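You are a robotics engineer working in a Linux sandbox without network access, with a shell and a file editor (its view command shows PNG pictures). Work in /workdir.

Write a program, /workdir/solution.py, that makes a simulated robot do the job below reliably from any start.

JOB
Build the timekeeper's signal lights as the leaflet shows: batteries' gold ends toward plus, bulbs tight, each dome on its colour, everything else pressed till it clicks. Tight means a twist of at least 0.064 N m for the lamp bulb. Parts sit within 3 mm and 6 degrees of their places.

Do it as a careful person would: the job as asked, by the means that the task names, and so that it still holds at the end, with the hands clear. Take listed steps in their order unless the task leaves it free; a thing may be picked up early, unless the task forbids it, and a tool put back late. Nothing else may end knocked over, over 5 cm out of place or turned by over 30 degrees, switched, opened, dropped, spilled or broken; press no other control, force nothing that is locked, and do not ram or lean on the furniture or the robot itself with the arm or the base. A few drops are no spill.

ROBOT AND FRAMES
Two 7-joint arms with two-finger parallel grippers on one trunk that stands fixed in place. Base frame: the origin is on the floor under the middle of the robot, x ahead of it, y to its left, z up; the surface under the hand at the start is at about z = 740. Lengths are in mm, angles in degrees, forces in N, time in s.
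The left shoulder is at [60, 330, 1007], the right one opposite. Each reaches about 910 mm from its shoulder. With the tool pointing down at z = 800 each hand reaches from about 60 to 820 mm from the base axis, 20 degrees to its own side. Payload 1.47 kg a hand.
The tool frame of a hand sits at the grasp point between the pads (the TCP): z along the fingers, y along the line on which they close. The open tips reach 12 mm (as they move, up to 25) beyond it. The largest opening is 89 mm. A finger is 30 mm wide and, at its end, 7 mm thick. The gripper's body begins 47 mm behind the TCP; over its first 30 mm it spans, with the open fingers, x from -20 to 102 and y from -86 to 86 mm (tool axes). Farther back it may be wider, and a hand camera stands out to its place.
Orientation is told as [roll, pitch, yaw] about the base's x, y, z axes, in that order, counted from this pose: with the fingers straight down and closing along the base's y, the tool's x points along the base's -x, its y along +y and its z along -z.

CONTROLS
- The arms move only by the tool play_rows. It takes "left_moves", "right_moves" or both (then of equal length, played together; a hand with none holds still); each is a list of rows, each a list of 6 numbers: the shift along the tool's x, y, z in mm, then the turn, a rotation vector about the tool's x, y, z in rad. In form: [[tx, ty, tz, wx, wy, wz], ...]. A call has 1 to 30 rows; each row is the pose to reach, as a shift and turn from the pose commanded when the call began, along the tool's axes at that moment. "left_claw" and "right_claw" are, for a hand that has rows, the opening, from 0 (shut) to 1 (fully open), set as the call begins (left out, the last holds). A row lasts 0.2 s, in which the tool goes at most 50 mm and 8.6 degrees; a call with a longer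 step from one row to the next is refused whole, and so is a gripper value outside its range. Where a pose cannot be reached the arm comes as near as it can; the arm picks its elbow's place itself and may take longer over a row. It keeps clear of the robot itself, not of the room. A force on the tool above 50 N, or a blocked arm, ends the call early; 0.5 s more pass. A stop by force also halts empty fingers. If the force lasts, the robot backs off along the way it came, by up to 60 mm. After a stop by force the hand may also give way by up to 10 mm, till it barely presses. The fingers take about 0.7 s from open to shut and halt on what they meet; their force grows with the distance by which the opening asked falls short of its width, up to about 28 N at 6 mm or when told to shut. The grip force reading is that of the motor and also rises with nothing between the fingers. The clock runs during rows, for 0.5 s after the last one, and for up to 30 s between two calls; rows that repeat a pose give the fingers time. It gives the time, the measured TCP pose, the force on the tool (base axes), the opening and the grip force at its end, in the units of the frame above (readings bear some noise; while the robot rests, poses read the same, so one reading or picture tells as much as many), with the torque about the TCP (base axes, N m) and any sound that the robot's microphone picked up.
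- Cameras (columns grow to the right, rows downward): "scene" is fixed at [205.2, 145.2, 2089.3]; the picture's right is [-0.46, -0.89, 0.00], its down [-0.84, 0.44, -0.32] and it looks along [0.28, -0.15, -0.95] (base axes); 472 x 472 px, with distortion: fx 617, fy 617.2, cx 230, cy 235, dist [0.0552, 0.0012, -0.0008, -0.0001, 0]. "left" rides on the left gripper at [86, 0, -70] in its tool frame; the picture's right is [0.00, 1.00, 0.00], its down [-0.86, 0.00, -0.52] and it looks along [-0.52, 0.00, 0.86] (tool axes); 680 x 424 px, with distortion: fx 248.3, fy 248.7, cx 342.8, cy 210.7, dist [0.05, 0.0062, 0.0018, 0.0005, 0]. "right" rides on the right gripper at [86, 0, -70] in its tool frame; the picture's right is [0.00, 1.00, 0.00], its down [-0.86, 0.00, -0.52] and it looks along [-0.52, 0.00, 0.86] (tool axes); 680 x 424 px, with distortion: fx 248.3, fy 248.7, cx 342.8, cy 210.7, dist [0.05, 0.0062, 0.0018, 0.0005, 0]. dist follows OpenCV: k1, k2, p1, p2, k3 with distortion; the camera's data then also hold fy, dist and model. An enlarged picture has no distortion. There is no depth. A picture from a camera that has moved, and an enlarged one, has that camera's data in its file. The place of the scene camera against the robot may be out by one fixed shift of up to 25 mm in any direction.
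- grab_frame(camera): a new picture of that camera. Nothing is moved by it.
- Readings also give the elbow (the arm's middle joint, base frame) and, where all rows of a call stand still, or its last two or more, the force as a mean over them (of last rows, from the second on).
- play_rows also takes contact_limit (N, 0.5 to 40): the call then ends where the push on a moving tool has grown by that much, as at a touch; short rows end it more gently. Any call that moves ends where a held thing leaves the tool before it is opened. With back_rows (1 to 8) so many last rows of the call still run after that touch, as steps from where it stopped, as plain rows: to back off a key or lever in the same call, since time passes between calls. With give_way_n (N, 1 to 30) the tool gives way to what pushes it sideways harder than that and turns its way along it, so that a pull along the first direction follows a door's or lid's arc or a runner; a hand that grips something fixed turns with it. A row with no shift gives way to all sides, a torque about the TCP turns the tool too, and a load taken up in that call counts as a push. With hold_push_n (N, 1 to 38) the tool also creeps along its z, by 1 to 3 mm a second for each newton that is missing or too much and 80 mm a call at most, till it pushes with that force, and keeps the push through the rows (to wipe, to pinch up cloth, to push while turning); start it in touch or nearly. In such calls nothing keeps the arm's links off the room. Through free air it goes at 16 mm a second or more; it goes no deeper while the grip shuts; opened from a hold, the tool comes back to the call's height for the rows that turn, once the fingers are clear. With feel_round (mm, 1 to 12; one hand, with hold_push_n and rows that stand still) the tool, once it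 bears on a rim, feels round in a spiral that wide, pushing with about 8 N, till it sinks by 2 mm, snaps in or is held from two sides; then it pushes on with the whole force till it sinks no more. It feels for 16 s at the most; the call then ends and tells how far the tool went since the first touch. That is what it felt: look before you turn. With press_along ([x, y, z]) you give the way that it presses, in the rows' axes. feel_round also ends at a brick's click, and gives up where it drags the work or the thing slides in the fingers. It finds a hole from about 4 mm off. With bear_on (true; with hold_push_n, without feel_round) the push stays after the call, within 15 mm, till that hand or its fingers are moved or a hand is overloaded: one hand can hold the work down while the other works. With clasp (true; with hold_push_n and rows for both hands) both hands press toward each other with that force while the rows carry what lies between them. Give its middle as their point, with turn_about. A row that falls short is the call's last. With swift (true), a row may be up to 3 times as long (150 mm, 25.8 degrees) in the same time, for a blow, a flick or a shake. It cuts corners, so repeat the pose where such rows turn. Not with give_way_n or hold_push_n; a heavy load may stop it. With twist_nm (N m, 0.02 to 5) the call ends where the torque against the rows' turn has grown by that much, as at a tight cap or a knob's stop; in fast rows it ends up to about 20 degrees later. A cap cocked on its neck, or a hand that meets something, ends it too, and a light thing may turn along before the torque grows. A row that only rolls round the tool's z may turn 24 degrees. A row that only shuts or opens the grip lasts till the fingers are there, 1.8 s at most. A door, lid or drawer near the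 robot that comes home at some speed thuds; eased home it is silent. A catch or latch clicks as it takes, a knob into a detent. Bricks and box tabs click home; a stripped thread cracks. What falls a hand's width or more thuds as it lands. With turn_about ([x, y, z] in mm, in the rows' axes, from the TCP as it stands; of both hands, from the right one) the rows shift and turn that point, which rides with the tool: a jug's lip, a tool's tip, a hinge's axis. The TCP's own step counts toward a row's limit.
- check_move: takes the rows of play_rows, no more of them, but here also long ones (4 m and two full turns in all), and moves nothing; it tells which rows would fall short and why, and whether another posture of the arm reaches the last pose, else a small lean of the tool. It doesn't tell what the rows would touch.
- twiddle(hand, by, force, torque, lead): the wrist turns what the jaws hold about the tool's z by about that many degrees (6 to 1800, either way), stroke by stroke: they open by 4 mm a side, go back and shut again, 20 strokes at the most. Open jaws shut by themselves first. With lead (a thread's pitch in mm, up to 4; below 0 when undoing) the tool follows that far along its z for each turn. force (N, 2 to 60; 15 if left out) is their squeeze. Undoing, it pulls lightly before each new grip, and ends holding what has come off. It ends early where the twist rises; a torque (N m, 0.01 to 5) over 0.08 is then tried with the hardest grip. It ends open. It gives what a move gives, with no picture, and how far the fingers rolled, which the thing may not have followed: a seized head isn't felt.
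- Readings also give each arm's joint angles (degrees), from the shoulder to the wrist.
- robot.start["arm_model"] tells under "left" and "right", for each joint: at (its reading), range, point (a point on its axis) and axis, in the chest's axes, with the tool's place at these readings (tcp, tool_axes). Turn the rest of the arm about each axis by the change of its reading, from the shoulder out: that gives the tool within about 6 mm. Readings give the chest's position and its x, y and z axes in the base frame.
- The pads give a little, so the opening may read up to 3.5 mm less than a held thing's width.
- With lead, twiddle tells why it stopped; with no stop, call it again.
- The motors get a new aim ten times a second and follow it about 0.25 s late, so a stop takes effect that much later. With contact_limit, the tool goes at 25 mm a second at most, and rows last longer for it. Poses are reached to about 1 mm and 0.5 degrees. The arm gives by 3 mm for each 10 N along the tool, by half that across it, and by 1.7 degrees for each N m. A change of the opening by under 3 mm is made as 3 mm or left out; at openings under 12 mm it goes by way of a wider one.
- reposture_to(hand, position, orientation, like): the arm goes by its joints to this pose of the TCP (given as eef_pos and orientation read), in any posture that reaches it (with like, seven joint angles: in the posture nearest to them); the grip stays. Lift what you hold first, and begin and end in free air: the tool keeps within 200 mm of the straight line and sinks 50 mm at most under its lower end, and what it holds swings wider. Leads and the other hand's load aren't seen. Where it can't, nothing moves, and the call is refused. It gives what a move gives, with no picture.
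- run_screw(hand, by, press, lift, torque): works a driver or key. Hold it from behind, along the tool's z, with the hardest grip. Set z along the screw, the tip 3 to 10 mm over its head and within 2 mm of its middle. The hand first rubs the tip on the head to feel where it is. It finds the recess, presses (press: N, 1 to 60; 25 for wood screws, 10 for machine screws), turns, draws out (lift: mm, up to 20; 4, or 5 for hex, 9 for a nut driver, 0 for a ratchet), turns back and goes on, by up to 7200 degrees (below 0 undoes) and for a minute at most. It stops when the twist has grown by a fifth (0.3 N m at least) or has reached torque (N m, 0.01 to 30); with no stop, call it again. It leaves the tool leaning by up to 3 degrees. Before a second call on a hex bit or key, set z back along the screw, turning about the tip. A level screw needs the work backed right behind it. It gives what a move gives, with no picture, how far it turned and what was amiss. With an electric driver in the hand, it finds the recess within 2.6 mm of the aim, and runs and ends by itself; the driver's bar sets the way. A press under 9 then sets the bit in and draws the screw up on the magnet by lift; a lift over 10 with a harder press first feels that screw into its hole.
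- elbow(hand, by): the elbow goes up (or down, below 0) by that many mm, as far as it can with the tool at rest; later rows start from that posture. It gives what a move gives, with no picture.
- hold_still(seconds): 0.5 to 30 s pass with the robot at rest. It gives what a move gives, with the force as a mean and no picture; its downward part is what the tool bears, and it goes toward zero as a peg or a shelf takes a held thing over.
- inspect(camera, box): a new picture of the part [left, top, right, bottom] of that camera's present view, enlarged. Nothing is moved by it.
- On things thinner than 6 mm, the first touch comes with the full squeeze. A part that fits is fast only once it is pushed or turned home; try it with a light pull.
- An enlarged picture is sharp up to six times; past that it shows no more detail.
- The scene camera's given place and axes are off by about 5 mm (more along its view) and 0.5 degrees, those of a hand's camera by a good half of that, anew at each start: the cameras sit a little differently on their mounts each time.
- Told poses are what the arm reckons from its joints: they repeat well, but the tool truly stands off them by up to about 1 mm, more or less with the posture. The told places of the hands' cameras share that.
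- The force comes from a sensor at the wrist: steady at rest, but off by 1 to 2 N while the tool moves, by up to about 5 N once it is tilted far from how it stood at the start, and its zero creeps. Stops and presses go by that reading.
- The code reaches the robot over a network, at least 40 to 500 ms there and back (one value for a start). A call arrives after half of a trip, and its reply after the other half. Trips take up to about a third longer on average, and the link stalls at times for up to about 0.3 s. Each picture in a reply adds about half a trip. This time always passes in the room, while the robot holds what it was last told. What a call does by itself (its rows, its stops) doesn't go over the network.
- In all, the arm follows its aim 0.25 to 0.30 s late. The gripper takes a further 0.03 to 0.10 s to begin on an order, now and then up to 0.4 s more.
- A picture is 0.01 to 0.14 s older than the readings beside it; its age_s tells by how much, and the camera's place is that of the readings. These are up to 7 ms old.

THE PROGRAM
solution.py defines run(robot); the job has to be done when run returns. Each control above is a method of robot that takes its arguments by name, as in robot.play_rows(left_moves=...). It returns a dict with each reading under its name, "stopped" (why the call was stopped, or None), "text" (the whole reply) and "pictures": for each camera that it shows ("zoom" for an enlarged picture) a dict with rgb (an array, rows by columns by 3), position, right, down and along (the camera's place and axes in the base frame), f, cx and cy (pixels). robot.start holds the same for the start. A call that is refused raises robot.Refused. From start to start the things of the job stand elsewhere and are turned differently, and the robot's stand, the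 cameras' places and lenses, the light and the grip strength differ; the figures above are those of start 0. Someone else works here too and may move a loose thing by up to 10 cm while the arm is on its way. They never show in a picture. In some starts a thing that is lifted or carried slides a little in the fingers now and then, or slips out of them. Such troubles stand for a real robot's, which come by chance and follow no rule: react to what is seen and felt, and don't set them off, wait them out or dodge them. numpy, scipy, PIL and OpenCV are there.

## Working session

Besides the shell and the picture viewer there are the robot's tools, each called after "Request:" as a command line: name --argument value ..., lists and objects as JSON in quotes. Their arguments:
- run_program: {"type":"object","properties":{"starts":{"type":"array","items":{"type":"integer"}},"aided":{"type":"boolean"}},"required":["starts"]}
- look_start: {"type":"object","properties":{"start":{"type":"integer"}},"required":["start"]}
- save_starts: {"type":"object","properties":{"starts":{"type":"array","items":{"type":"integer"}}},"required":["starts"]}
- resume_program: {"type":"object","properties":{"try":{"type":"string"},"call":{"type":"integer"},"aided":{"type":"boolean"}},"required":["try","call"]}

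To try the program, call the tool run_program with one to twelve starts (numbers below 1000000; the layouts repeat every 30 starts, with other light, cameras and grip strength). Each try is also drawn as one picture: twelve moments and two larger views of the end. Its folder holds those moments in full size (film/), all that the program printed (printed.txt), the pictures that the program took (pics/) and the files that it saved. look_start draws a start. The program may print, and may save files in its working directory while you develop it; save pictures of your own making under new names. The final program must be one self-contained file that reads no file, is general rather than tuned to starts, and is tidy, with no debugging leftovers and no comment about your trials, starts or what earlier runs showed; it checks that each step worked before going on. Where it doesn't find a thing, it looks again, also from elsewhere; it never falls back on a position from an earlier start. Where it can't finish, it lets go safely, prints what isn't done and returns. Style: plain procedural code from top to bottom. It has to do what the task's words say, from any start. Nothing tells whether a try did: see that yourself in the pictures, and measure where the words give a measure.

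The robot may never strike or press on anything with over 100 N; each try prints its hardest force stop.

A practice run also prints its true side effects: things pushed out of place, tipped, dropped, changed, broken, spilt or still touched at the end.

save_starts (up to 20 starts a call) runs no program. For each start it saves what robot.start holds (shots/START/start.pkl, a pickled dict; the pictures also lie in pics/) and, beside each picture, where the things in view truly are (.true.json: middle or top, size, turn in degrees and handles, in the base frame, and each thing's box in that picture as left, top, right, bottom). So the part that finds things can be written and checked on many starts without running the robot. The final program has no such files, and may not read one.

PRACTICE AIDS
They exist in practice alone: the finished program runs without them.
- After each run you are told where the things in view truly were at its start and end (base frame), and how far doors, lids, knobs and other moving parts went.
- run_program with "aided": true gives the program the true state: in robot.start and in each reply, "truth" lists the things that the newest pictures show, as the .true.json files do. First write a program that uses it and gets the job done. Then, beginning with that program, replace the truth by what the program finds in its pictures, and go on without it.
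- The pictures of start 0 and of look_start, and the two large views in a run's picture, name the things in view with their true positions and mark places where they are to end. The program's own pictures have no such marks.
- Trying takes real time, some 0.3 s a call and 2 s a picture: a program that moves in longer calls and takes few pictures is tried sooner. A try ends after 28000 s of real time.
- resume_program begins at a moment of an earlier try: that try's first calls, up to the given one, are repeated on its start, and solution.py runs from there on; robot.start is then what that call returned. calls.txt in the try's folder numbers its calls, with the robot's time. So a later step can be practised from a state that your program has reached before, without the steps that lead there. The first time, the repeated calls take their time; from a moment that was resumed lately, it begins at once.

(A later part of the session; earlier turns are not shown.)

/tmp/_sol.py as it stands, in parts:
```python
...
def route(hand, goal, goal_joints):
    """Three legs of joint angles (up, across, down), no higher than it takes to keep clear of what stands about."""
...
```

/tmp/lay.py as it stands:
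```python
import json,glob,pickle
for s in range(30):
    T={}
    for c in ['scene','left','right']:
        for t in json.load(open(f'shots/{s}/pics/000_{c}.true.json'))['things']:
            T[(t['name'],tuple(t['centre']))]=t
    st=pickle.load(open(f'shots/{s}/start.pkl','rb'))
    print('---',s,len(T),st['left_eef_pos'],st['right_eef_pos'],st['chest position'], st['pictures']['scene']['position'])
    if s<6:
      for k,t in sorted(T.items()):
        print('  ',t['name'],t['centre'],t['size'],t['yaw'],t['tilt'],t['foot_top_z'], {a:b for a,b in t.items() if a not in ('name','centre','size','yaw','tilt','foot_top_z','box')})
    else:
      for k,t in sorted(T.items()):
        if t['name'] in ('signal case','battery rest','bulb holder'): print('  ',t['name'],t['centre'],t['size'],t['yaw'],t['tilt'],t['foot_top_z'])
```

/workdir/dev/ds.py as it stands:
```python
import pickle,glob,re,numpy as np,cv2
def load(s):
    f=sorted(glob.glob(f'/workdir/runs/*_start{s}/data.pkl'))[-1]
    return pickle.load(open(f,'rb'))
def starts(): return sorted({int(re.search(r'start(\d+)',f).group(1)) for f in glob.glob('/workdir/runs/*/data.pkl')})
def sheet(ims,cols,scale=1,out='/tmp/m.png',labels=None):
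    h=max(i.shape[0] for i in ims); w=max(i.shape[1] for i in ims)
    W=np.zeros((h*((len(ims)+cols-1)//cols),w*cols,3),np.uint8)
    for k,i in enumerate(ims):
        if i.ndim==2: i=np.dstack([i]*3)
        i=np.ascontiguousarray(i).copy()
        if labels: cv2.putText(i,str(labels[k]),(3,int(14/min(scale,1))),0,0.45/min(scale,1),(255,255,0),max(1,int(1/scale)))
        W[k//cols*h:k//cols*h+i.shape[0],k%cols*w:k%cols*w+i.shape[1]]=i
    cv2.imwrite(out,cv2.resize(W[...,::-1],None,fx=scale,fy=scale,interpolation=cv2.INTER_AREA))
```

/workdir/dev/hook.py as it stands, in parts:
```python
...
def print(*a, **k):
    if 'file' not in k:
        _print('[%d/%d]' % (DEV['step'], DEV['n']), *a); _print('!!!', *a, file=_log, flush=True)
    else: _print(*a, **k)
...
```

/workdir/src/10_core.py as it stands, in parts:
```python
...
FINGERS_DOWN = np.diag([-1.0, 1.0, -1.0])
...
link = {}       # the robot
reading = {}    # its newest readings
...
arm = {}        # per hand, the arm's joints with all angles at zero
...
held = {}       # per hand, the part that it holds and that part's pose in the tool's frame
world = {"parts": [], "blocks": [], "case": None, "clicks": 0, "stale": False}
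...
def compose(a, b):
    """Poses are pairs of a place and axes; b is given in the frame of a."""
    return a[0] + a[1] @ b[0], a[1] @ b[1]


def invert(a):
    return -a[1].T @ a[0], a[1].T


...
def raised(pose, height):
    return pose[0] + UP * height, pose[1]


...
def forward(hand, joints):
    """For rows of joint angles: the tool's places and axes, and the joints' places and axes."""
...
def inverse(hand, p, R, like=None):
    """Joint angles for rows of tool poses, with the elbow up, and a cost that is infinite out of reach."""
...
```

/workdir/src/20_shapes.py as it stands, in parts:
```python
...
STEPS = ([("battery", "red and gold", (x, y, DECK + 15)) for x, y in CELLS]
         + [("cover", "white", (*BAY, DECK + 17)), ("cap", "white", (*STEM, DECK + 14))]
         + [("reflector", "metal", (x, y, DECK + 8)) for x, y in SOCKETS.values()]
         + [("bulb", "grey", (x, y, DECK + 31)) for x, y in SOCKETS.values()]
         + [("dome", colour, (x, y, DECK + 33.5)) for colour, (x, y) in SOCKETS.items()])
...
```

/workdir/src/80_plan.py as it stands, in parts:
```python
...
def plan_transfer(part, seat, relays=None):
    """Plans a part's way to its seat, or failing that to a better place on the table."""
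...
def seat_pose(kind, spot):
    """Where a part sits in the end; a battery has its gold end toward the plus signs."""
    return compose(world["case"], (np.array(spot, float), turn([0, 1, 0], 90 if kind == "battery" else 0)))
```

View /workdir/runs/016_start0/film.png

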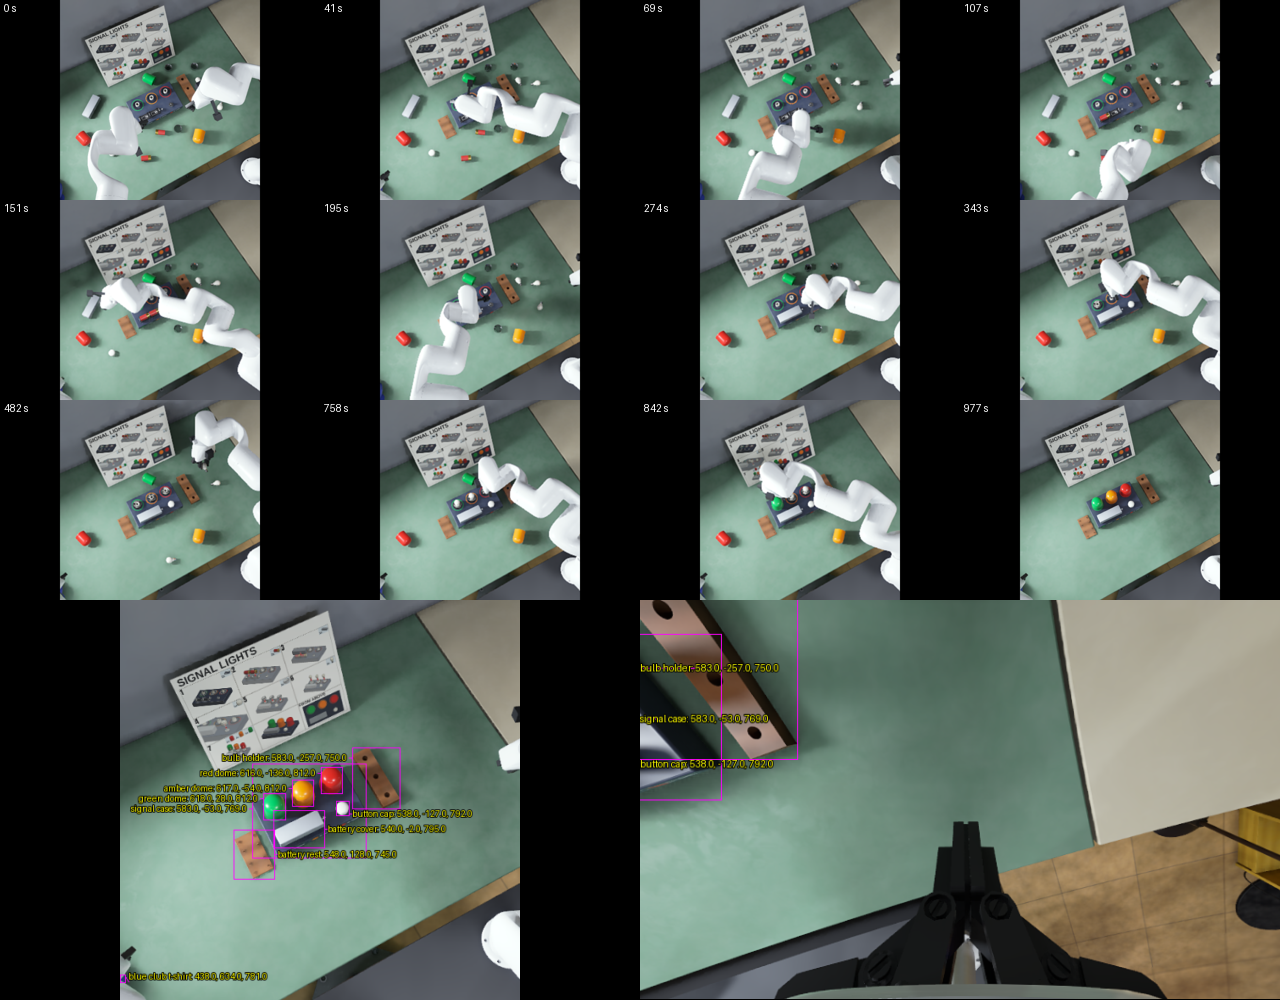

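```bash
cd /workdir; cat dev/off0.py | head -60; cat dev/t_plan.py; grep -c REFUSED runs/016_start*/log.txt; grep -B1 -A1 REFUSED runs/016_start*/log.txt | cut -c1-200 | head -60
```

```text
import glob,pickle,time,sys
sys.path.insert(0,'/workdir/dev')
for _f in sorted(glob.glob('/workdir/src/[1-9]*.py')): pass
_src=''.join(open(f).read() for f in sorted(glob.glob('/workdir/src/[1-9]*.py')))
open('/tmp/_sol.py','w').write(_src)
exec(compile(_src,'/tmp/_sol.py','exec'))
from ds import *
np.set_printoptions(precision=2,suppress=True,linewidth=190)
NAMES={'thick battery':'battery','battery cover':'cover','button cap':'cap','lamp reflector':'reflector','lamp bulb':'bulb','green dome':'dome','amber dome':'dome','red dome':'dome'}
def true_pose(t):
    k=NAMES[t['name']]; c=np.array(t['centre'],float); y=t['yaw']
    if k=='battery': R=turn(UP,y)@turn([0,1,0],90-t['tilt'])
    elif k in('bulb','dome') and t['tilt']>0: R=turn(UP,y)@turn([0,1,0],-t['tilt'])
    else: R=turn(UP,y)
    return c,R
def true_case(T):
    c=[t for t in T if t['name']=='signal case'][0]
    return (np.array(c['centre'][:2]+[0.]),turn(UP,c['yaw']))
def calibrated(s):
    d=load(s); case,m=pickle.load(open('/workdir/dev/cal.pkl','rb'))[s]
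    for x in d['data']: x['view']=corrected(x['view'],m[x['view']['hand']])
    world['case']=case; mount.update(m)
    return d
COL={'thick battery':'red and gold','battery cover':'white','button cap':'white','lamp reflector':'grey','lamp bulb':'grey','green dome':'green','amber dome':'amber','red dome':'red'}
def draw(v,pose,pieces,colour,reach=1.5,up=1,crop=None,base=None):
    im=cv2.resize(v['rgb'] if base is None else base,None,fx=up,fy=up,interpolation=cv2.INTER_LINEAR).copy()
    pts,n,e,w,sc=find_edges(v,pose,pieces,colour,reach)
    U=lambda p:tuple(int(x) for x in np.round((p+.5)*up-.5))
    for p,q,k in zip(project(v,place(pose,pts)),e,w):
        cv2.circle(im,U(q),1,(255,255,0) if k>.5 else(255,0,255),-1); cv2.circle(im,U(p),0,(0,0,255),-1)
    if crop:
        c=np.array(U(project(v,pose[0]))); h=crop*up//2; im=np.pad(im,((h,h),(h,h),(0,0)))
        c=np.clip(c,0,[im.shape[1]-2*h,im.shape[0]-2*h]); im=im[c[1]:c[1]+2*h,c[0]:c[0]+2*h]
    return im
exec(open('/workdir/dev/off0.py').read())
from lay import layout
COLK={'thick battery':'red and gold','battery cover':'white','button cap':'white','lamp reflector':'metal','lamp bulb':'grey','green dome':'green','amber dome':'amber','red dome':'red'}
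def setup(s):
    st=pickle.load(open(f'/workdir/shots/{s}/start.pkl','rb')); reading.update(st); link['working']=None
    for h in HANDS: read_arm(h,st); aim[h]=tool_pose(h)
    T=layout(s); world['case']=true_case(T); world['parts']=[]; world['blocks']=[]
    for t in T:
        if t['name'] in NAMES:
            k=NAMES[t['name']]; p=true_pose(t)
            if k!='battery' or t['tilt']==0:
                rest=[r for r in KINDS[k]['rests'] if (r[0]>0)==(t['tilt']>0 or k=='battery')][0]; p[0][2]=TABLE+rest[1]
            world['parts'].append(dict(kind=k,colour=COLK[t['name']],pose=p,seat=None))
        if t['name']=='leaflet':
            ax=turn(UP,t['yaw']+90)@turn([0,1,0],35); foot=np.r_[t['centre'][:2],TABLE]-turn(UP,t['yaw']+90)[:,0]*96
            world['blocks'].append(block((foot+ax@[90,0,162],ax),(94,222,166)))
        if t['name'] in('bulb holder','battery rest'): world['blocks'].append(block((np.array(t['centre'],float),turn(UP,t['yaw'])),np.array(t['size'])/2+[2,2,0]))
    world['bare']=(CHART[...,0]>250)&(CHART[...,0]<950)&(np.abs(CHART[...,1])<520)
    return T
def desc(pl):
    if not np.isfinite(pl['cost']): return 'NONE'
    return '%s%d(%d/%d)'%(pl['hand'][0],pl['cost'],angle_between(pl['take'][1][:,2],-UP),angle_between(pl['give'][1][:,2],-UP))
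if __name__=='__main__':
  for s in [int(a) for a in sys.argv[1:]]:
    setup(s); t0=time.time(); o=[]
    for kind,colour,spot in STEPS:
        seat=seat_pose(kind,spot); C=[p for p in world['parts'] if (p['kind'],p['colour'])==(kind,colour) and not p['seat']]
        if not C: o.append('?'); continue
        part=min(C,key=lambda p:plan_transfer(p,seat)['cost']) if len(C)>1 else C[0]
        txt=kind[:3]+':'
        for k in range(3):
            pl=plan_transfer(part,seat,k); txt+=desc(pl)
            if not np.isfinite(pl['cost']): txt+=str(part['pose'][0][:2].round())+'ax%d'%heading_of(part['pose'][1][:,2 if kind!='cover' else 0]); break
            if pl['to_seat']: break
            part['pose']=pl['goal']; txt+='>'
        part['pose']=seat; part['seat']=spot
        if kind=='bulb':
            try: h,p=plan_from_above(seat[0]+[0,0,26],(28,42),part,4); l=angle_between(p[1][:,2],-UP); txt+='T%d'%l if l>.1 else ''
            except Setback: txt+='NOTWIST'
        o.append(txt)
    print(s,'t%d'%(time.time()-t0),' '.join(o),flush=True)
runs/016_start0/log.txt:3
runs/016_start3/log.txt:1
runs/016_start0/log.txt-  #227 424s travel/follow play l [ 225.2 -339.2  951.7] F[-0.8  0.1  0.4] op 27.2  ['left hand out of reach, approached as far as the arm can: row 5 (row 5: the arm would meet 
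runs/016_start0/log.txt:  #228 reposture_to REFUSED it found no way there; nothing moved
runs/016_start0/log.txt-!!! Setback: the arm fell short on its way
--
runs/016_start0/log.txt-  #326 681s travel/follow play r [ 532.2 -421.7  860.2] F[ 0.  -0.4 -0.5] op 27.9  ['stops so far: 3, the hardest at 209 N']
runs/016_start0/log.txt:  #327 reposture_to REFUSED it found no way there; nothing moved
runs/016_start0/log.txt-  #328 685s travel/follow play r [ 600.8 -140.2  905.7] F[-0.1 -0.2 -0.1] op 27.9  ['stops so far: 3, the hardest at 209 N']
--
runs/016_start0/log.txt-  #379 818s travel/follow play r [ 654.4 -488.3  900.1] F[-0.2 -0.2 -0.6] op 53.0  ['stops so far: 3, the hardest at 209 N']
runs/016_start0/log.txt:  #380 reposture_to REFUSED it found no way there; nothing moved
runs/016_start0/log.txt-  #381 823s travel/follow play r [621.1  24.8 935.1] F[-0.3 -0.1 -0.9] op 53.0  ['stops so far: 3, the hardest at 209 N']
--
runs/016_start3/log.txt-  #287 582s travel/follow play l [740.3  31.5 900.8] F[0.7 0.  0.4] op 28.0  
runs/016_start3/log.txt:  #288 reposture_to REFUSED it found no way there; nothing moved
runs/016_start3/log.txt-  #289 587s travel/follow play l [ 637.9 -104.8  911.8] F[0.1 0.2 0. ] op 28.0  
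```

```bash
cd /workdir; cat > dev/t_route.py <<'EOF'
exec(open('/workdir/dev/off0.py').read())
st=pickle.load(open('/workdir/runs/016_start0/state7.pkl','rb'))
for k in ('world','held','aim','arm','mount','reading'): globals()[k].update(st[k])
link['working']=st['working']
d=pickle.load(open('/workdir/runs/016_start0/v0221.pkl','rb'))
part=[p for p in world['parts'] if p['kind']=='bulb' and np.linalg.norm(p['pose'][0]-d['part']['pose'][0])<10][0]
part['pose']=d['part']['pose']
seat=seat_pose(*[STEPS[7][i] for i in (0,2)])
pl=plan_transfer(part,seat,0)
print(pl['hand'],pl['take'],pl['give'])
h=pl['hand']
a=raised(pl['take'],50); b=raised(pl['give'],77)
ja=inverse(h,a[0][None],a[1][None])[0][0]; jb=inverse(h,b[0][None],b[1][None])[0][0]
print(ja,jb)
print(arm[h]['low'],arm[h]['high']); print(arm[h]['points'],arm[h]['axes'])
reading[h+'_joint angles']=ja; reading[h+'_eef_pos']=a[0]; reading[h+'_orientation']=Rotation.from_matrix(a[1]@FINGERS_DOWN).as_euler('xyz',degrees=True)
held[h]=part,compose(invert(pl['take']),part['pose'])
for leg in route(h,b,jb):
    idx=np.linspace(0,len(leg)-1,7).astype(int)
    p,R,J,_=forward(h,leg[idx])
    for i in range(7): print(leg[idx[i]].round(),p[i].round(),R[i][:,2].round(2),J[i,3].round())
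    print()
EOF
python3 dev/t_route.py
```

```text
left (array([ 402.93, -342.86,  769.3 ]), array([[ 0.31, -0.76,  0.57],
       [-0.37, -0.65, -0.67],
       [ 0.87, -0.  , -0.48]])) (array([628.45,  32.52, 835.82]), array([[ 0.94,  0.24, -0.25],
       [ 0.23, -0.97, -0.06],
       [-0.26,  0.  , -0.97]]))
[ 82.67  57.53 -16.57  93.33  29.35 -27.99  -1.97] [22.65 53.02  3.19 45.65  6.82 93.1  38.6 ]
[-169. -110. -169.   26. -169.  -89. -169.] [169. 112. 169. 175. 169. 172. 169.]
[[  60.23  329.88 1007.  ]
 [  60.23  329.88 1007.  ]
 [  60.22  329.87 1299.99]
 [ 112.75  329.81 1300.02]
 [  35.31  329.92 1642.55]
 [  35.31  329.92 1642.55]
 [ -40.66  330.   1739.46]] [[ 0.  0. -1.]
 [ 0.  1.  0.]
 [ 0. -0. -1.]
 [ 0.  1. -0.]
 [-0. -0. -1.]
 [ 0.  1. -0.]
 [ 0. -0. -1.]]
[ 83.  58. -17.  93.  29. -28.  -2.] [ 403. -343.  819.] [ 0.57 -0.67 -0.48] [ 110.   60. 1122.]
[ 84.  54. -17.  96.  31. -27.  -4.] [ 401. -340.  842.] [ 0.57 -0.66 -0.48] [ 105.   67. 1139.]
[ 85.  50. -18.  98.  33. -26.  -7.] [ 398. -334.  867.] [ 0.58 -0.66 -0.48] [  99.   76. 1157.]
[ 86.  46. -18. 101.  35. -25.  -9.] [ 395. -328.  891.] [ 0.58 -0.66 -0.48] [  94.   86. 1175.]
[ 87.  42. -19. 103.  36. -24. -11.] [ 391. -321.  910.] [ 0.58 -0.66 -0.48] [  89.   97. 1190.]
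[ 88.  38. -19. 106.  38. -23. -14.] [ 387. -312.  931.] [ 0.57 -0.66 -0.48] [  85.  110. 1206.]
[ 89.  34. -20. 109.  40. -22. -16.] [ 382. -302.  950.] [ 0.57 -0.67 -0.48] [  81.  124. 1221.]

[ 89.  34. -20. 109.  40. -22. -16.] [ 382. -302.  950.] [ 0.57 -0.67 -0.48] [  81.  124. 1221.]
[ 78.  38. -16.  96.  35.  -2.  -7.] [ 427. -322.  925.] [ 0.43 -0.62 -0.65] [ 119.  118. 1207.]
[ 67.  41. -12.  84.  29.  19.   2.] [ 474. -313.  909.] [ 0.29 -0.55 -0.79] [ 161.  120. 1193.]
[56. 45. -8. 72. 23. 39. 12.] [ 524. -271.  904.] [ 0.15 -0.44 -0.89] [ 203.  132. 1178.]
[45. 48. -4. 60. 18. 60. 21.] [ 571. -196.  910.] [ 0.02 -0.31 -0.95] [ 243.  153. 1162.]
[34. 52. -0. 47. 12. 81. 30.] [609. -93. 925.] [-0.11 -0.17 -0.98] [ 279.  184. 1146.]
[ 23.  56.   4.  35.   7. 101.  40.] [627.  33. 950.] [-0.25 -0.06 -0.97] [ 309.  222. 1130.]

[ 23.  56.   4.  35.   7. 101.  40.] [627.  33. 950.] [-0.25 -0.06 -0.97] [ 309.  222. 1130.]
[ 23.  55.   3.  37.   7. 100.  40.] [628.  33. 945.] [-0.25 -0.06 -0.97] [ 308.  222. 1131.]
[23. 55.  3. 39.  7. 98. 39.] [628.  32. 938.] [-0.25 -0.06 -0.97] [ 308.  223. 1134.]
[23. 54.  3. 40.  7. 97. 39.] [629.  32. 932.] [-0.25 -0.06 -0.97] [ 307.  223. 1135.]
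[23. 54.  3. 42.  7. 96. 39.] [629.  32. 925.] [-0.25 -0.06 -0.97] [ 306.  224. 1137.]
[23. 54.  3. 44.  7. 95. 39.] [629.  32. 920.] [-0.25 -0.06 -0.97] [ 305.  224. 1139.]
[23. 53.  3. 46.  7. 93. 39.] [628.  33. 913.] [-0.25 -0.06 -0.97] [ 304.  225. 1141.]
```

```bash
cd /workdir; ls shots | tr '\n' ' '; ls shots/0 shots/0/pics; python3 - <<'EOF'
import cv2,numpy as np,glob
ims=[cv2.resize(cv2.imread(glob.glob(f'shots/{s}/pics/*scene.png')[0]),(300,300),interpolation=cv2.INTER_AREA) for s in range(0,30,2)]
cv2.imwrite('/tmp/m.png',np.vstack([np.hstack(ims[i:i+5]) for i in range(0,15,5)]))
EOF
```

```text
0 1 10 11 12 13 14 15 16 17 18 19 2 20 21 22 23 24 25 26 27 28 29 3 4 5 6 7 8 9 shots/0:
pics
start.pkl

shots/0/pics:
000_left.json
000_left.png
000_left.true.json
000_right.json
000_right.png
000_right.true.json
000_scene.json
000_scene.png
000_scene.true.json
```

View /tmp/m.png

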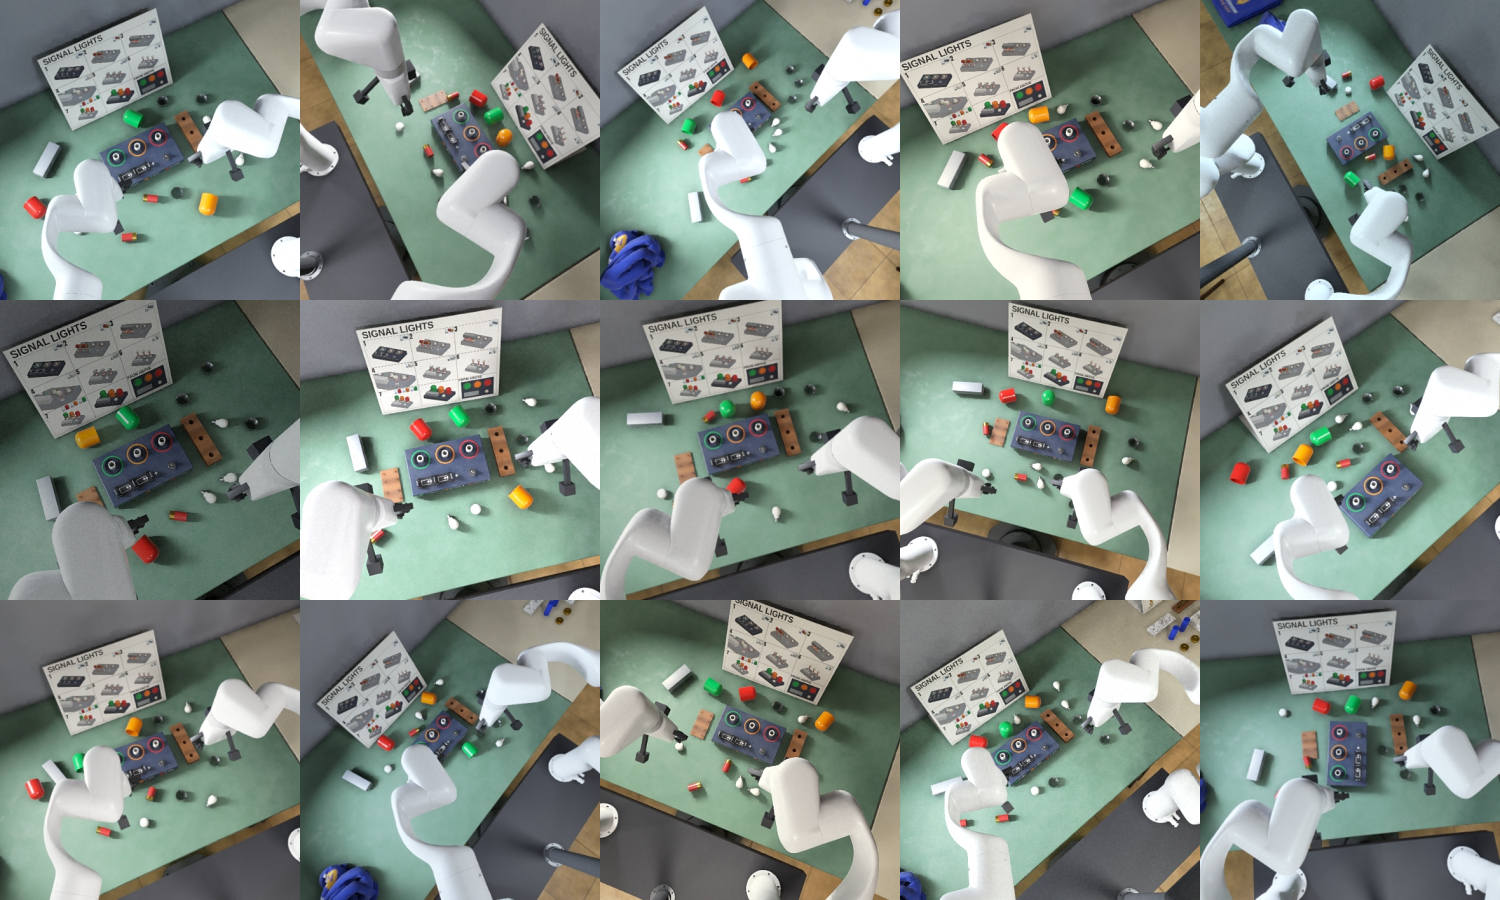

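```bash
cd /workdir; awk '/STEP 10/,/STEP 11/' runs/016_start3/log.txt | sed "s/\['stops so far[^']*'\]//" | cut -c1-200
```

```text
STEP 10 dome green call 307 real 1026
  #308 671s travel/follow play r [649.5 -95.9 899.9] F[-0.3 -0.2 -0.7] op 41.2  
  #309 672s travel/reposture repo r [724.4 -97.8 900.3] F[-0.6 -0.4 -0.8] op 41.2  
  #310 673s travel/follow play r [731.5 -95.5 879.2] F[-0.5 -0.2 -0.7] op 41.2  
    fit locate dome d[-0.   0.  -0.1] rot 0.0 edge 0.93 seen 1.00 est-true [-0.2  0.1  0.2] tilt 0
  PLAN dome [780.8 -68.9 773.2] cost 13 right to_seat True lean 15/15 [633.2  67.  811.5]
  #312 676s take/set_opening play r [731.5 -95.6 879.4] F[-0.2 -0.3 -0.7] op 74.5  
  #313 678s travel/reposture repo r [769.6 -73.2 860. ] F[-0.2 -0.3 -0.1] op 74.5  
  #314 679s travel/follow play r [778.2 -70.3 833.1] F[-0.1 -0.1 -0.3] op 74.5  
    fit take dome d[-0.2  0.  -0. ] rot 0.1 edge 0.90 seen 1.00 est-true [-0.4  0.1  0.2] tilt 0
    fit take dome d[-0.2 -0.  -0.1] rot 0.1 edge 0.87 seen 1.00 est-true [-0.6  0.   0.1] tilt 0
  #316 680s bring/take play r [778.4 -70.2 822.6] F[-0.6 -0.1 -0.7] op 68.3  
  #317 683s bring/take play r [778.5 -70.3 782.6] F[-0.5 -0.1 -0.5] op 68.3 {'contact_limit': 6} 
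  #318 684s bring/take play r [778.5 -70.3 782.9] F[-0.4  0.  -0.6] op 54.0  
  #319 686s bring/take play r [778.8 -70.2 833.6] F[-0.2 -0.1 -0.6] op 54.0  
  #320 688s travel/reposture repo r [631.3  64.6 935.8] F[ 0.4 -0.1 -0.9] op 54.0  
    fit look_in_hand dome d[ 0.5  0.  -0.2] rot 0.1 edge 0.68 seen 1.00 est-true [ 0.2 -1.1 -0.6] tilt 0
    fit look_in_hand dome d[ 1.8 -0.5  0.9] rot 3.0 edge 0.64 seen 1.00 est-true [ 0.8  0.4 -1.3] tilt 0
    fit look_in_hand dome d[-5.3 -0.6 -6.1] rot 27.9 edge 0.42 seen 1.00 est-true [-4.8 -6.3  3.7] tilt 0
    fit look_in_hand dome d[ 1.7 -0.5  1. ] rot 22.9 edge 0.64 seen 1.00 est-true [ 0.8  0.3 -1.3] tilt 0
    case ok=True d[-1.1 -0.5] dyaw 0.20 [-1.1 -0.6]
  #323 690s bring/set_in_seat play r [629.8  64.5 891. ] F[-0.4  0.  -0.8] op 54.0  
    fit look_in_hand dome d[-0.1  0.5  0.6] rot 1.0 edge 0.65 seen 1.00 est-true [ 0.1 -0.4 -1. ] tilt 0
    fit look_in_hand dome d[0.6 0.2 1.2] rot 3.0 edge 0.68 seen 1.00 est-true [ 0.4  0.4 -1.4] tilt 0
    fit look_in_hand dome d[-6.8  0.1 -7.8] rot 36.0 edge 0.41 seen 1.00 est-true [-5.7 -6.9  5.4] tilt 0
    fit look_in_hand dome d[0.6 0.2 1.2] rot 22.9 edge 0.68 seen 1.00 est-true [ 0.4  0.4 -1.4] tilt 0
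    case ok=True d[ 0.2 -0.3] dyaw 0.04 [-0.9 -0.9]
  #326 691s bring/set_in_seat play r [629.3  64.1 891.6] F[-0.1  0.  -0.8] op 54.0  
  #327 697s bring/set_in_seat play r [630.1  64.6 822.5] F[-0.3 -0.1  0.1] op 54.0 {'contact_limit': 5} ['stopped in row 25 (right hand): the force on the tool changed by as much as was asked; the com
    height over 1.0
    height over 1.0
  #328 699s set_in_seat/let_go play r [630.1  64.6 822.6] F[-0.5  0.  -0.5] op 68.0  
  #329 700s set_in_seat/let_go play r [630.   64.4 866.9] F[-0.5 -0.2 -0.7] op 68.0  
  #330 702s travel/follow play r [620.4  57.1 899.6] F[-0.3 -0.2 -0.6] op 68.0  
  #331 703s travel/reposture repo r [631.5  66.2 919.6] F[-1.1 -0.5 -0.1] op 68.0  
    case ok=True d[-0.4  0.3] dyaw -0.16 [-1.3 -0.6]
    fit check_in_seat dome d[3.3 2.3 2.6] rot 4.3 edge 0.61 seen 1.00 est-true [3.  1.8 3.1] tilt 0
!!! Setback: the dome is not in its seat
  #334 704s <module>/recover play r [631.6  66.  929.3] F[-0.7 -0.1 -0.8] op 68.0  
  #335 706s travel/reposture repo r [632.   66.2 919.6] F[-0.9 -0.3 -0.6] op 68.0  
    case ok=True d[ 0.2 -0. ] dyaw 0.00 [-1.1 -0.6]
    fit check_in_seat dome d[2.3 2.6 0.8] rot 4.4 edge 0.52 seen 1.00 est-true [2.2 2.2 1.3] tilt 0
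  #338 708s <module>/press_home play r [631.9  66.2 885.6] F[-0.7 -0.2 -0.5] op 0.0  
  #339 711s <module>/press_home play r [632.7  66.6 870.2] F[-0.9 -0.2  0.3] op 0.0 {'contact_limit': 5} ['stopped in row 13 (right hand): the force on the tool changed by as much as was asked; the co
  #340 714s <module>/press_home play r [631.9  66.3 869.1] F[-2.  -1.4 17.7] op 0.0 {'hold_push_n': 20} ['heard: snap']
  #341 716s <module>/press_home play r [630.1  65.  869.3] F[-0.1  0.   2.3] op 0.0 {'hold_push_n': 1} 
  #342 718s <module>/press_home play r [630.   65.  908.3] F[-0.7 -0.3 -0.8] op 0.0  
STEP 11 dome amber call 342 real 1104
```

```bash
cd /workdir; awk '/STEP 0/,/STEP 1 /' runs/016_start3/log.txt | sed "s/\['stops so far[^']*'\]//" | cut -c1-200; grep -h "check_in_seat\|height over\|feel_round\|twid" runs/016_start*/log.txt | sed "s/\['stops so far[^']*',*//" | cut -c1-170 | uniq
```

```text
STEP 0 battery red and gold call 29 real 67
  #30 57s travel/reposture repo r [487.7 -18.9 858.8] F[0.3 0.  0.3] op 88.8  
  #31 59s go_to_view/travel play r [487.3 -17.6 858.7] F[ 0.6 -0.1  0.2] op 88.8  
    fit locate battery d[-0. -0. -0.] rot 0.0 edge 1.00 seen 1.00 est-true [ 0.2 -0.2 -0.2] tilt 0
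  PLAN battery [459.2  30.8 752.8] cost 16 left to_seat True lean 0/0 [555.7  54.2 793. ]
  #33 61s take/set_opening play l [399.9 480.1 979.9] F[ 0.   0.2 -0.1] op 45.1  
  #34 64s travel/reposture repo r [ 399.4 -480.1  979.8] F[0.2 0.1 0.2] op 88.8  
  #35 66s travel/reposture repo l [459.1  30.7 819.5] F[ 0.  -0.1  0.2] op 45.1  
    fit take battery d[-0.1  0.1  0.3] rot 0.2 edge 0.97 seen 1.00 est-true [ 0.1 -0.1  0.1] tilt 0
    fit take battery d[-0.1  0.   0.3] rot 0.0 edge 0.98 seen 1.00 est-true [ 0.  -0.1  0.4] tilt 0
  #37 67s bring/take play l [458.5  31.2 809.9] F[ 0.1 -0.1  0.1] op 39.2  
  #38 70s bring/take play l [458.9  31.1 770. ] F[0.4 0.2 0.3] op 39.2 {'contact_limit': 6} 
  #39 72s bring/take play l [458.9  31.1 770.1] F[0.7 0.  0.8] op 25.2  
  #40 74s bring/take play l [459.   30.9 820.2] F[ 0.1 -0.2 -0.6] op 25.2  
  #41 75s travel/reposture repo l [555.3  54.4 886.7] F[ 0.4  0.  -0.7] op 25.2  
    fit look_in_hand battery d[-0.1  0.   0. ] rot 0.4 edge 0.78 seen 1.00 est-true [0.3 0.1 0.6] tilt 0
    fit look_in_hand battery d[-0.5  0.   0.6] rot 1.4 edge 0.78 seen 1.00 est-true [0.2 0.5 0.1] tilt 0
    fit look_in_hand battery d[-0.6  0.   0.8] rot 18.2 edge 0.77 seen 1.00 est-true [ 0.2  0.7 -0.1] tilt 0
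    fit look_in_hand battery d[-0.3  0.   0.4] rot 21.0 edge 0.78 seen 1.00 est-true [0.2 0.4 0.3] tilt 0
    case ok=True d[-0.5 -0.1] dyaw -0.32 [-0.8 -0.3]
  #44 77s bring/set_in_seat play l [555.3  54.8 842.1] F[ 0.   0.2 -0.5] op 25.2  
    fit look_in_hand battery d[-0.2  0.5  0.1] rot 0.2 edge 0.77 seen 1.00 est-true [-0.2 -0.5 -0.1] tilt 1
    fit look_in_hand battery d[-0.3  0.5  0.3] rot 0.5 edge 0.77 seen 1.00 est-true [-0.2 -0.3 -0.3] tilt 1
    fit look_in_hand battery d[-0.6  0.5  0.6] rot 18.8 edge 0.77 seen 1.00 est-true [-0.2 -0.1 -0.6] tilt 1
    fit look_in_hand battery d[ 0.1  0.5 -0.3] rot 19.4 edge 0.77 seen 1.00 est-true [-0.2 -0.8  0.3] tilt 1
    case ok=True d[-0.4 -0.1] dyaw 0.00 [-1.2 -0.4]
  #47 78s bring/set_in_seat play l [555.4  54.8 842.3] F[ 0.   0.2 -0.7] op 25.2  
  #48 83s bring/set_in_seat play l [555.4  53.9 817.3] F[ 0.5 -1.  -2.5] op 25.2 {'contact_limit': 5} ['stopped in row 20 (left hand): the force on the tool changed by as much as was asked; the comman
    height over 7.1
    height over 7.1
  #49 85s set_in_seat/let_go play l [555.5  54.1 818.2] F[-0.1  0.  -0.1] op 39.2  
  #50 86s set_in_seat/let_go play l [555.4  54.4 863.5] F[ 0.2 -0.1 -0.4] op 39.2  
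  #51 88s press_home/set_opening play l [555.4  54.4 863.4] F[ 0.2 -0.2 -0.4] op 70.3  
  #52 89s travel/reposture repo l [555.   54.1 880.4] F[-0.4 -0.1  0.2] op 70.3  
    case ok=True d[ 0.4 -0.1] dyaw -0.14 [-0.9 -0.5]
    fit check_in_seat battery d[-0.3  0.6  4. ] rot 0.6 edge 0.86 seen 1.00 est-true [ 0.4  0.8 -1. ] tilt 1
  #55 92s <module>/press_home play l [555.4  54.  846.2] F[ 0.  -0.1  0. ] op 0.0  
  #56 94s <module>/press_home play l [556.2  54.3 836.8] F[0.3 0.3 0.7] op 0.0 {'contact_limit': 5} ['stopped in row 9 (left hand): the force on the tool changed by as much as was asked; the commanded
  #57 96s <module>/press_home play l [556.1  53.6 830. ] F[-1.4  0.7 19.5] op 0.0 {'hold_push_n': 20} ['heard: snap']
  #58 98s <module>/press_home play l [552.3  56.1 830.1] F[-0.8 -0.4  0.8] op 0.0 {'hold_push_n': 1} 
  #59 100s <module>/press_home play l [552.7  55.4 870.3] F[ 0.3  0.3 -0.3] op 0.0  
STEP 1 battery red and gold call 59 real 131
    height over 10.3
  #47 88s bring/set_in_seat play l [539.8  24.8 809.4] F[0.2 0.8 0.3] op 25.2 {'hold_push_n': 12, 'feel_round': 4} ['the left tool went since the first touch: [-0.4, 0.3,
    height over 1.4
    fit check_in_seat battery d[0.  1.8 0.7] rot 0.6 edge 0.85 seen 1.00 est-true [ 0.2 -0.3  2.7] tilt 0
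    height over 8.9
    fit check_in_seat battery d[ 0.3 -0.3  6.1] rot 1.1 edge 0.81 seen 1.00 est-true [0.3 1.3 0.1] tilt 1
    height over 0.7
    fit check_in_seat cover d[-0.2 -0.8 -0.9] rot 0.2 edge 0.78 seen 1.00 est-true [-0.3 -1.5  0.1] tilt 0
    height over 7.1
  #141 260s bring/set_in_seat play r [ 537.1 -127.7  816.1] F[-0.9 -0.8  7.9] op 32.0 {'hold_push_n': 12, 'feel_round': 4} ['the right tool went since the first touch: [-
    height over -1.1
    fit check_in_seat cap d[-0.1 -0.3 -2.1] rot 0.4 edge 1.00 seen 1.00 est-true [-0.8  1.5 -1.1] tilt 0
    height over -0.8
    height over -1.6
    height over -0.5
    height over 4.8
    fit check_in_seat bulb d[-1.2 -0.9  2. ] rot 0.9 edge 0.74 seen 1.00 est-true [-2.  -0.4 -1. ] tilt 0
  #278 559s <module>/screw_tight twid r [617.9  29.7 827.9] F[0.1 0.  0. ] op 41.1   'fingers rolled: 659.0', 'strokes: 6', 'stopped: the twist at the wrist rose to the t
    height over 4.6
    fit check_in_seat bulb d[-1.6 -0.8  1.7] rot 1.4 edge 0.75 seen 1.00 est-true [-1.4 -0.4 -1.3] tilt 0
  #313 660s <module>/screw_tight twid r [616.9 -54.  828.7] F[ 0.1 -0.2 -0.3] op 41.1   'fingers rolled: 669.0', 'strokes: 6', 'stopped: the twist at the wrist rose to th
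    height over 4.8
    fit check_in_seat bulb d[-1.7 -0.6  2.1] rot 0.8 edge 0.69 seen 1.00 est-true [-1.7 -0.3 -0.9] tilt 0
  #347 758s <module>/screw_tight twid r [ 615.5 -135.6  826.7] F[-0.1 -0.1 -0.5] op 41.1   'fingers rolled: 669.0', 'strokes: 6', 'stopped: the twist at the wrist rose to
    height over 1.0
    fit check_in_seat dome d[ 3.2 -3.2  1.1] rot 3.9 edge 0.61 seen 1.00 est-true [ 1.8 -2.   1.6] tilt 0
    fit check_in_seat dome d[ 3.  -1.9  1.7] rot 4.1 edge 0.62 seen 1.00 est-true [ 1.8 -1.5  2.2] tilt 0
    height over 1.5
    fit check_in_seat dome d[-0.1  0.2 -0.7] rot 0.1 edge 0.75 seen 1.00 est-true [-2.   0.2 -0.2] tilt 0
    height over 1.1
    fit check_in_seat dome d[ 2.7 -1.   2.4] rot 6.0 edge 0.77 seen 1.00 est-true [ 1.9 -0.8  2.9] tilt 0
    height over 7.1
    fit check_in_seat battery d[-0.3  0.6  4. ] rot 0.6 edge 0.86 seen 1.00 est-true [ 0.4  0.8 -1. ] tilt 1
    height over 8.6
    fit check_in_seat battery d[0.1 1.3 4.2] rot 1.5 edge 0.68 seen 1.00 est-true [-0.6  1.3 -1.8] tilt 1
    height over 0.2
    fit check_in_seat cover d[-0.3 -0.5 -0.9] rot 0.4 edge 0.89 seen 1.00 est-true [-0.8 -0.5  0.1] tilt 0
    height over 7.6
  #137 221s bring/set_in_seat play l [571.7 -97.8 815.2] F[-0.1  1.   1.4] op 31.9 {'hold_push_n': 12, 'feel_round': 4} ['the left tool went since the first touch: [-0.5,
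    height over -1.1
    fit check_in_seat cap d[-0.2 -0.4 -2.8] rot 0.4 edge 0.91 seen 1.00 est-true [-0.6  0.1 -1.8] tilt 0
    height over -1.1
    height over -0.8
    height over -1.2
    height over 4.4
    fit check_in_seat bulb d[-1.1 -0.6  2.1] rot 1.1 edge 0.78 seen 1.00 est-true [-1.3 -1.  -0.9] tilt 0
  #239 450s <module>/screw_tight twid r [632.3  67.3 827.4] F[-0.1  0.1 -0.6] op 41.2  ['fingers rolled: 703.0', 'strokes: 7', 'stopped: the twist at the wrist rose to th
    height over 4.6
    fit check_in_seat bulb d[-1.6 -0.6  2. ] rot 1.0 edge 0.63 seen 1.00 est-true [-1.4 -1.2 -1. ] tilt 0
  #271 556s <module>/screw_tight twid r [641.  -14.3 827.6] F[-0.4 -0.2 -0.2] op 41.2  ['fingers rolled: 703.0', 'strokes: 7', 'stopped: the twist at the wrist rose to th
    height over 5.3
    fit check_in_seat bulb d[-1.5  0.5  2. ] rot 1.2 edge 0.64 seen 1.00 est-true [-1.6  0.3 -1. ] tilt 0
  #306 668s <module>/screw_tight twid r [649.7 -96.1 826.8] F[-0.7 -0.6 -0.4] op 41.2  ['fingers rolled: 707.0', 'strokes: 7', 'stopped: the twist at the wrist rose to th
    height over 1.0
    fit check_in_seat dome d[3.3 2.3 2.6] rot 4.3 edge 0.61 seen 1.00 est-true [3.  1.8 3.1] tilt 0
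    fit check_in_seat dome d[2.3 2.6 0.8] rot 4.4 edge 0.52 seen 1.00 est-true [2.2 2.2 1.3] tilt 0
    height over 1.3
    fit check_in_seat dome d[-0.3  0.5 -0.7] rot 0.1 edge 0.75 seen 1.00 est-true [ 0.3 -0.5 -0.2] tilt 0
    height over 1.3
    fit check_in_seat dome d[ 2.8 -1.2  2.1] rot 6.0 edge 0.75 seen 1.00 est-true [ 2.7 -1.4  2.6] tilt 0
```

```bash
cd /workdir; grep -h "heard\|STEP\|feel_round" runs/016_start*/log.txt | sed "s/'stops so far[^']*',*//" | cut -c1-260 | grep -v "^STEP [456789]" ; ls pics runs | head -80 | tr '\n' ' '; python3 - <<'EOF'
import pickle,glob
d=pickle.load(open(sorted(glob.glob('/workdir/runs/016_start3/v*.pkl'))[-1],'rb'))
for t in d['truth'][:4]: print(t)
EOF
```

```text
STEP 0 battery red and gold call 28 real 64
  #47 88s bring/set_in_seat play l [539.8  24.8 809.4] F[0.2 0.8 0.3] op 25.2 {'hold_push_n': 12, 'feel_round': 4} ['the left tool went since the first touch: [-0.4, 0.3, -7.2]', 'heard: snap', 'stopped in row 5 (left hand): it sank and bears again, or is held
STEP 1 battery red and gold call 57 real 133
  #85 146s <module>/press_home play r [541.4 -28.1 829.5] F[-1.2 -2.2 18.7] op 0.0 {'hold_push_n': 20} ['heard: snap']
STEP 2 cover white call 87 real 196
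  #117 200s <module>/press_home play l [539.2  -2.5 834.5] F[-1.4  0.6 38.9] op 0.0 {'hold_push_n': 38} ['heard: snap']
STEP 3 cap white call 119 real 271
  #141 260s bring/set_in_seat play r [ 537.1 -127.7  816.1] F[-0.9 -0.8  7.9] op 32.0 {'hold_push_n': 12, 'feel_round': 4} ['the right tool went since the first touch: [-0.7, -0.3, -0.1]']
  #151 277s <module>/press_home play r [ 536.1 -125.6  825.4] F[-1.3 -1.8 37.9] op 0.0 {'hold_push_n': 38} ['heard: snap']
STEP 10 dome green call 348 real 1111
  #403 851s <module>/press_home play r [617.6  28.5 868.7] F[-0.8 -0.2 18.4] op 0.0 {'hold_push_n': 20} ['heard: snap', ]
STEP 11 dome amber call 405 real 1245
  #433 899s <module>/press_home play r [615.8 -53.9 868.7] F[-3.5 -1.8 17.8] op 0.0 {'hold_push_n': 20} ['heard: snap', ]
STEP 12 dome red call 435 real 1319
  #470 968s <module>/press_home play r [ 614.6 -136.1  868.7] F[-2.8 -1.  37.5] op 0.0 {'hold_push_n': 38} ['heard: snap', ]
STEP 0 battery red and gold call 29 real 67
  #57 96s <module>/press_home play l [556.1  53.6 830. ] F[-1.4  0.7 19.5] op 0.0 {'hold_push_n': 20} ['heard: snap']
STEP 1 battery red and gold call 59 real 131
  #85 137s <module>/press_home play l [564.5  -0.3 829.7] F[-0.9  1.9 19.1] op 0.0 {'hold_push_n': 20} ['heard: snap']
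STEP 2 cover white call 87 real 189
  #116 186s <module>/press_home play l [558.4  26.8 834.9] F[-2.3  2.  20.5] op 0.0 {'hold_push_n': 20} ['heard: snap']
STEP 3 cap white call 118 real 259
  #137 221s bring/set_in_seat play l [571.7 -97.8 815.2] F[-0.1  1.   1.4] op 31.9 {'hold_push_n': 12, 'feel_round': 4} ['the left tool went since the first touch: [-0.5, 0.2, -8.8]', 'stopped in row 5 (left hand): it sank and bears again, or is held from two 
  #147 237s <module>/press_home play l [571.4 -96.  825.8] F[-2.3  2.4 38.9] op 0.0 {'hold_push_n': 38} ['heard: snap']
STEP 10 dome green call 307 real 1026
  #340 714s <module>/press_home play r [631.9  66.3 869.1] F[-2.  -1.4 17.7] op 0.0 {'hold_push_n': 20} ['heard: snap']
STEP 11 dome amber call 342 real 1104
  #389 798s <module>/press_home play r [642.1 -15.3 869.1] F[-6.1 -3.4 19.4] op 0.0 {'hold_push_n': 20} ['heard: snap']
STEP 12 dome red call 391 real 1237
  #426 862s <module>/press_home play r [648.9 -95.9 869.1] F[-2.7 -1.3 38.5] op 0.0 {'hold_push_n': 38} ['heard: snap']
pics:  runs: 003_start0 004_start0 005_start0 006_start0 007_start0 008_start0 009_start0 010_start0 011_start0 012_start0 013_start0 014_start1 014_start11 015_start16 015_start18 015_start2 015_start21 015_start22 015_start28 015_start29 015_start3 015_start34 015_start44 015_start8 015_start9 016_start0 016_start3 {'name': 'signal case', 'centre': [607.0, -18.0, 769.0], 'size': [260.0, 156.0, 58.0], 'yaw': -84.0, 'tilt': 0, 'foot_top_z': [740.0, 798.0]}
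{'name': 'lamp reflector', 'centre': [650.0, -97.0, 786.0], 'size': [41.0, 41.0, 16.0], 'yaw': 177.0, 'tilt': 0, 'foot_top_z': [778.0, 794.0]}
{'name': 'lamp reflector', 'centre': [633.0, 67.0, 786.0], 'size': [41.0, 41.0, 16.0], 'yaw': 179.0, 'tilt': 0, 'foot_top_z': [778.0, 794.0]}
{'name': 'lamp reflector', 'centre': [641.0, -15.0, 786.0], 'size': [41.0, 41.0, 16.0], 'yaw': -96.0, 'tilt': 0, 'foot_top_z': [778.0, 794.0]}
```

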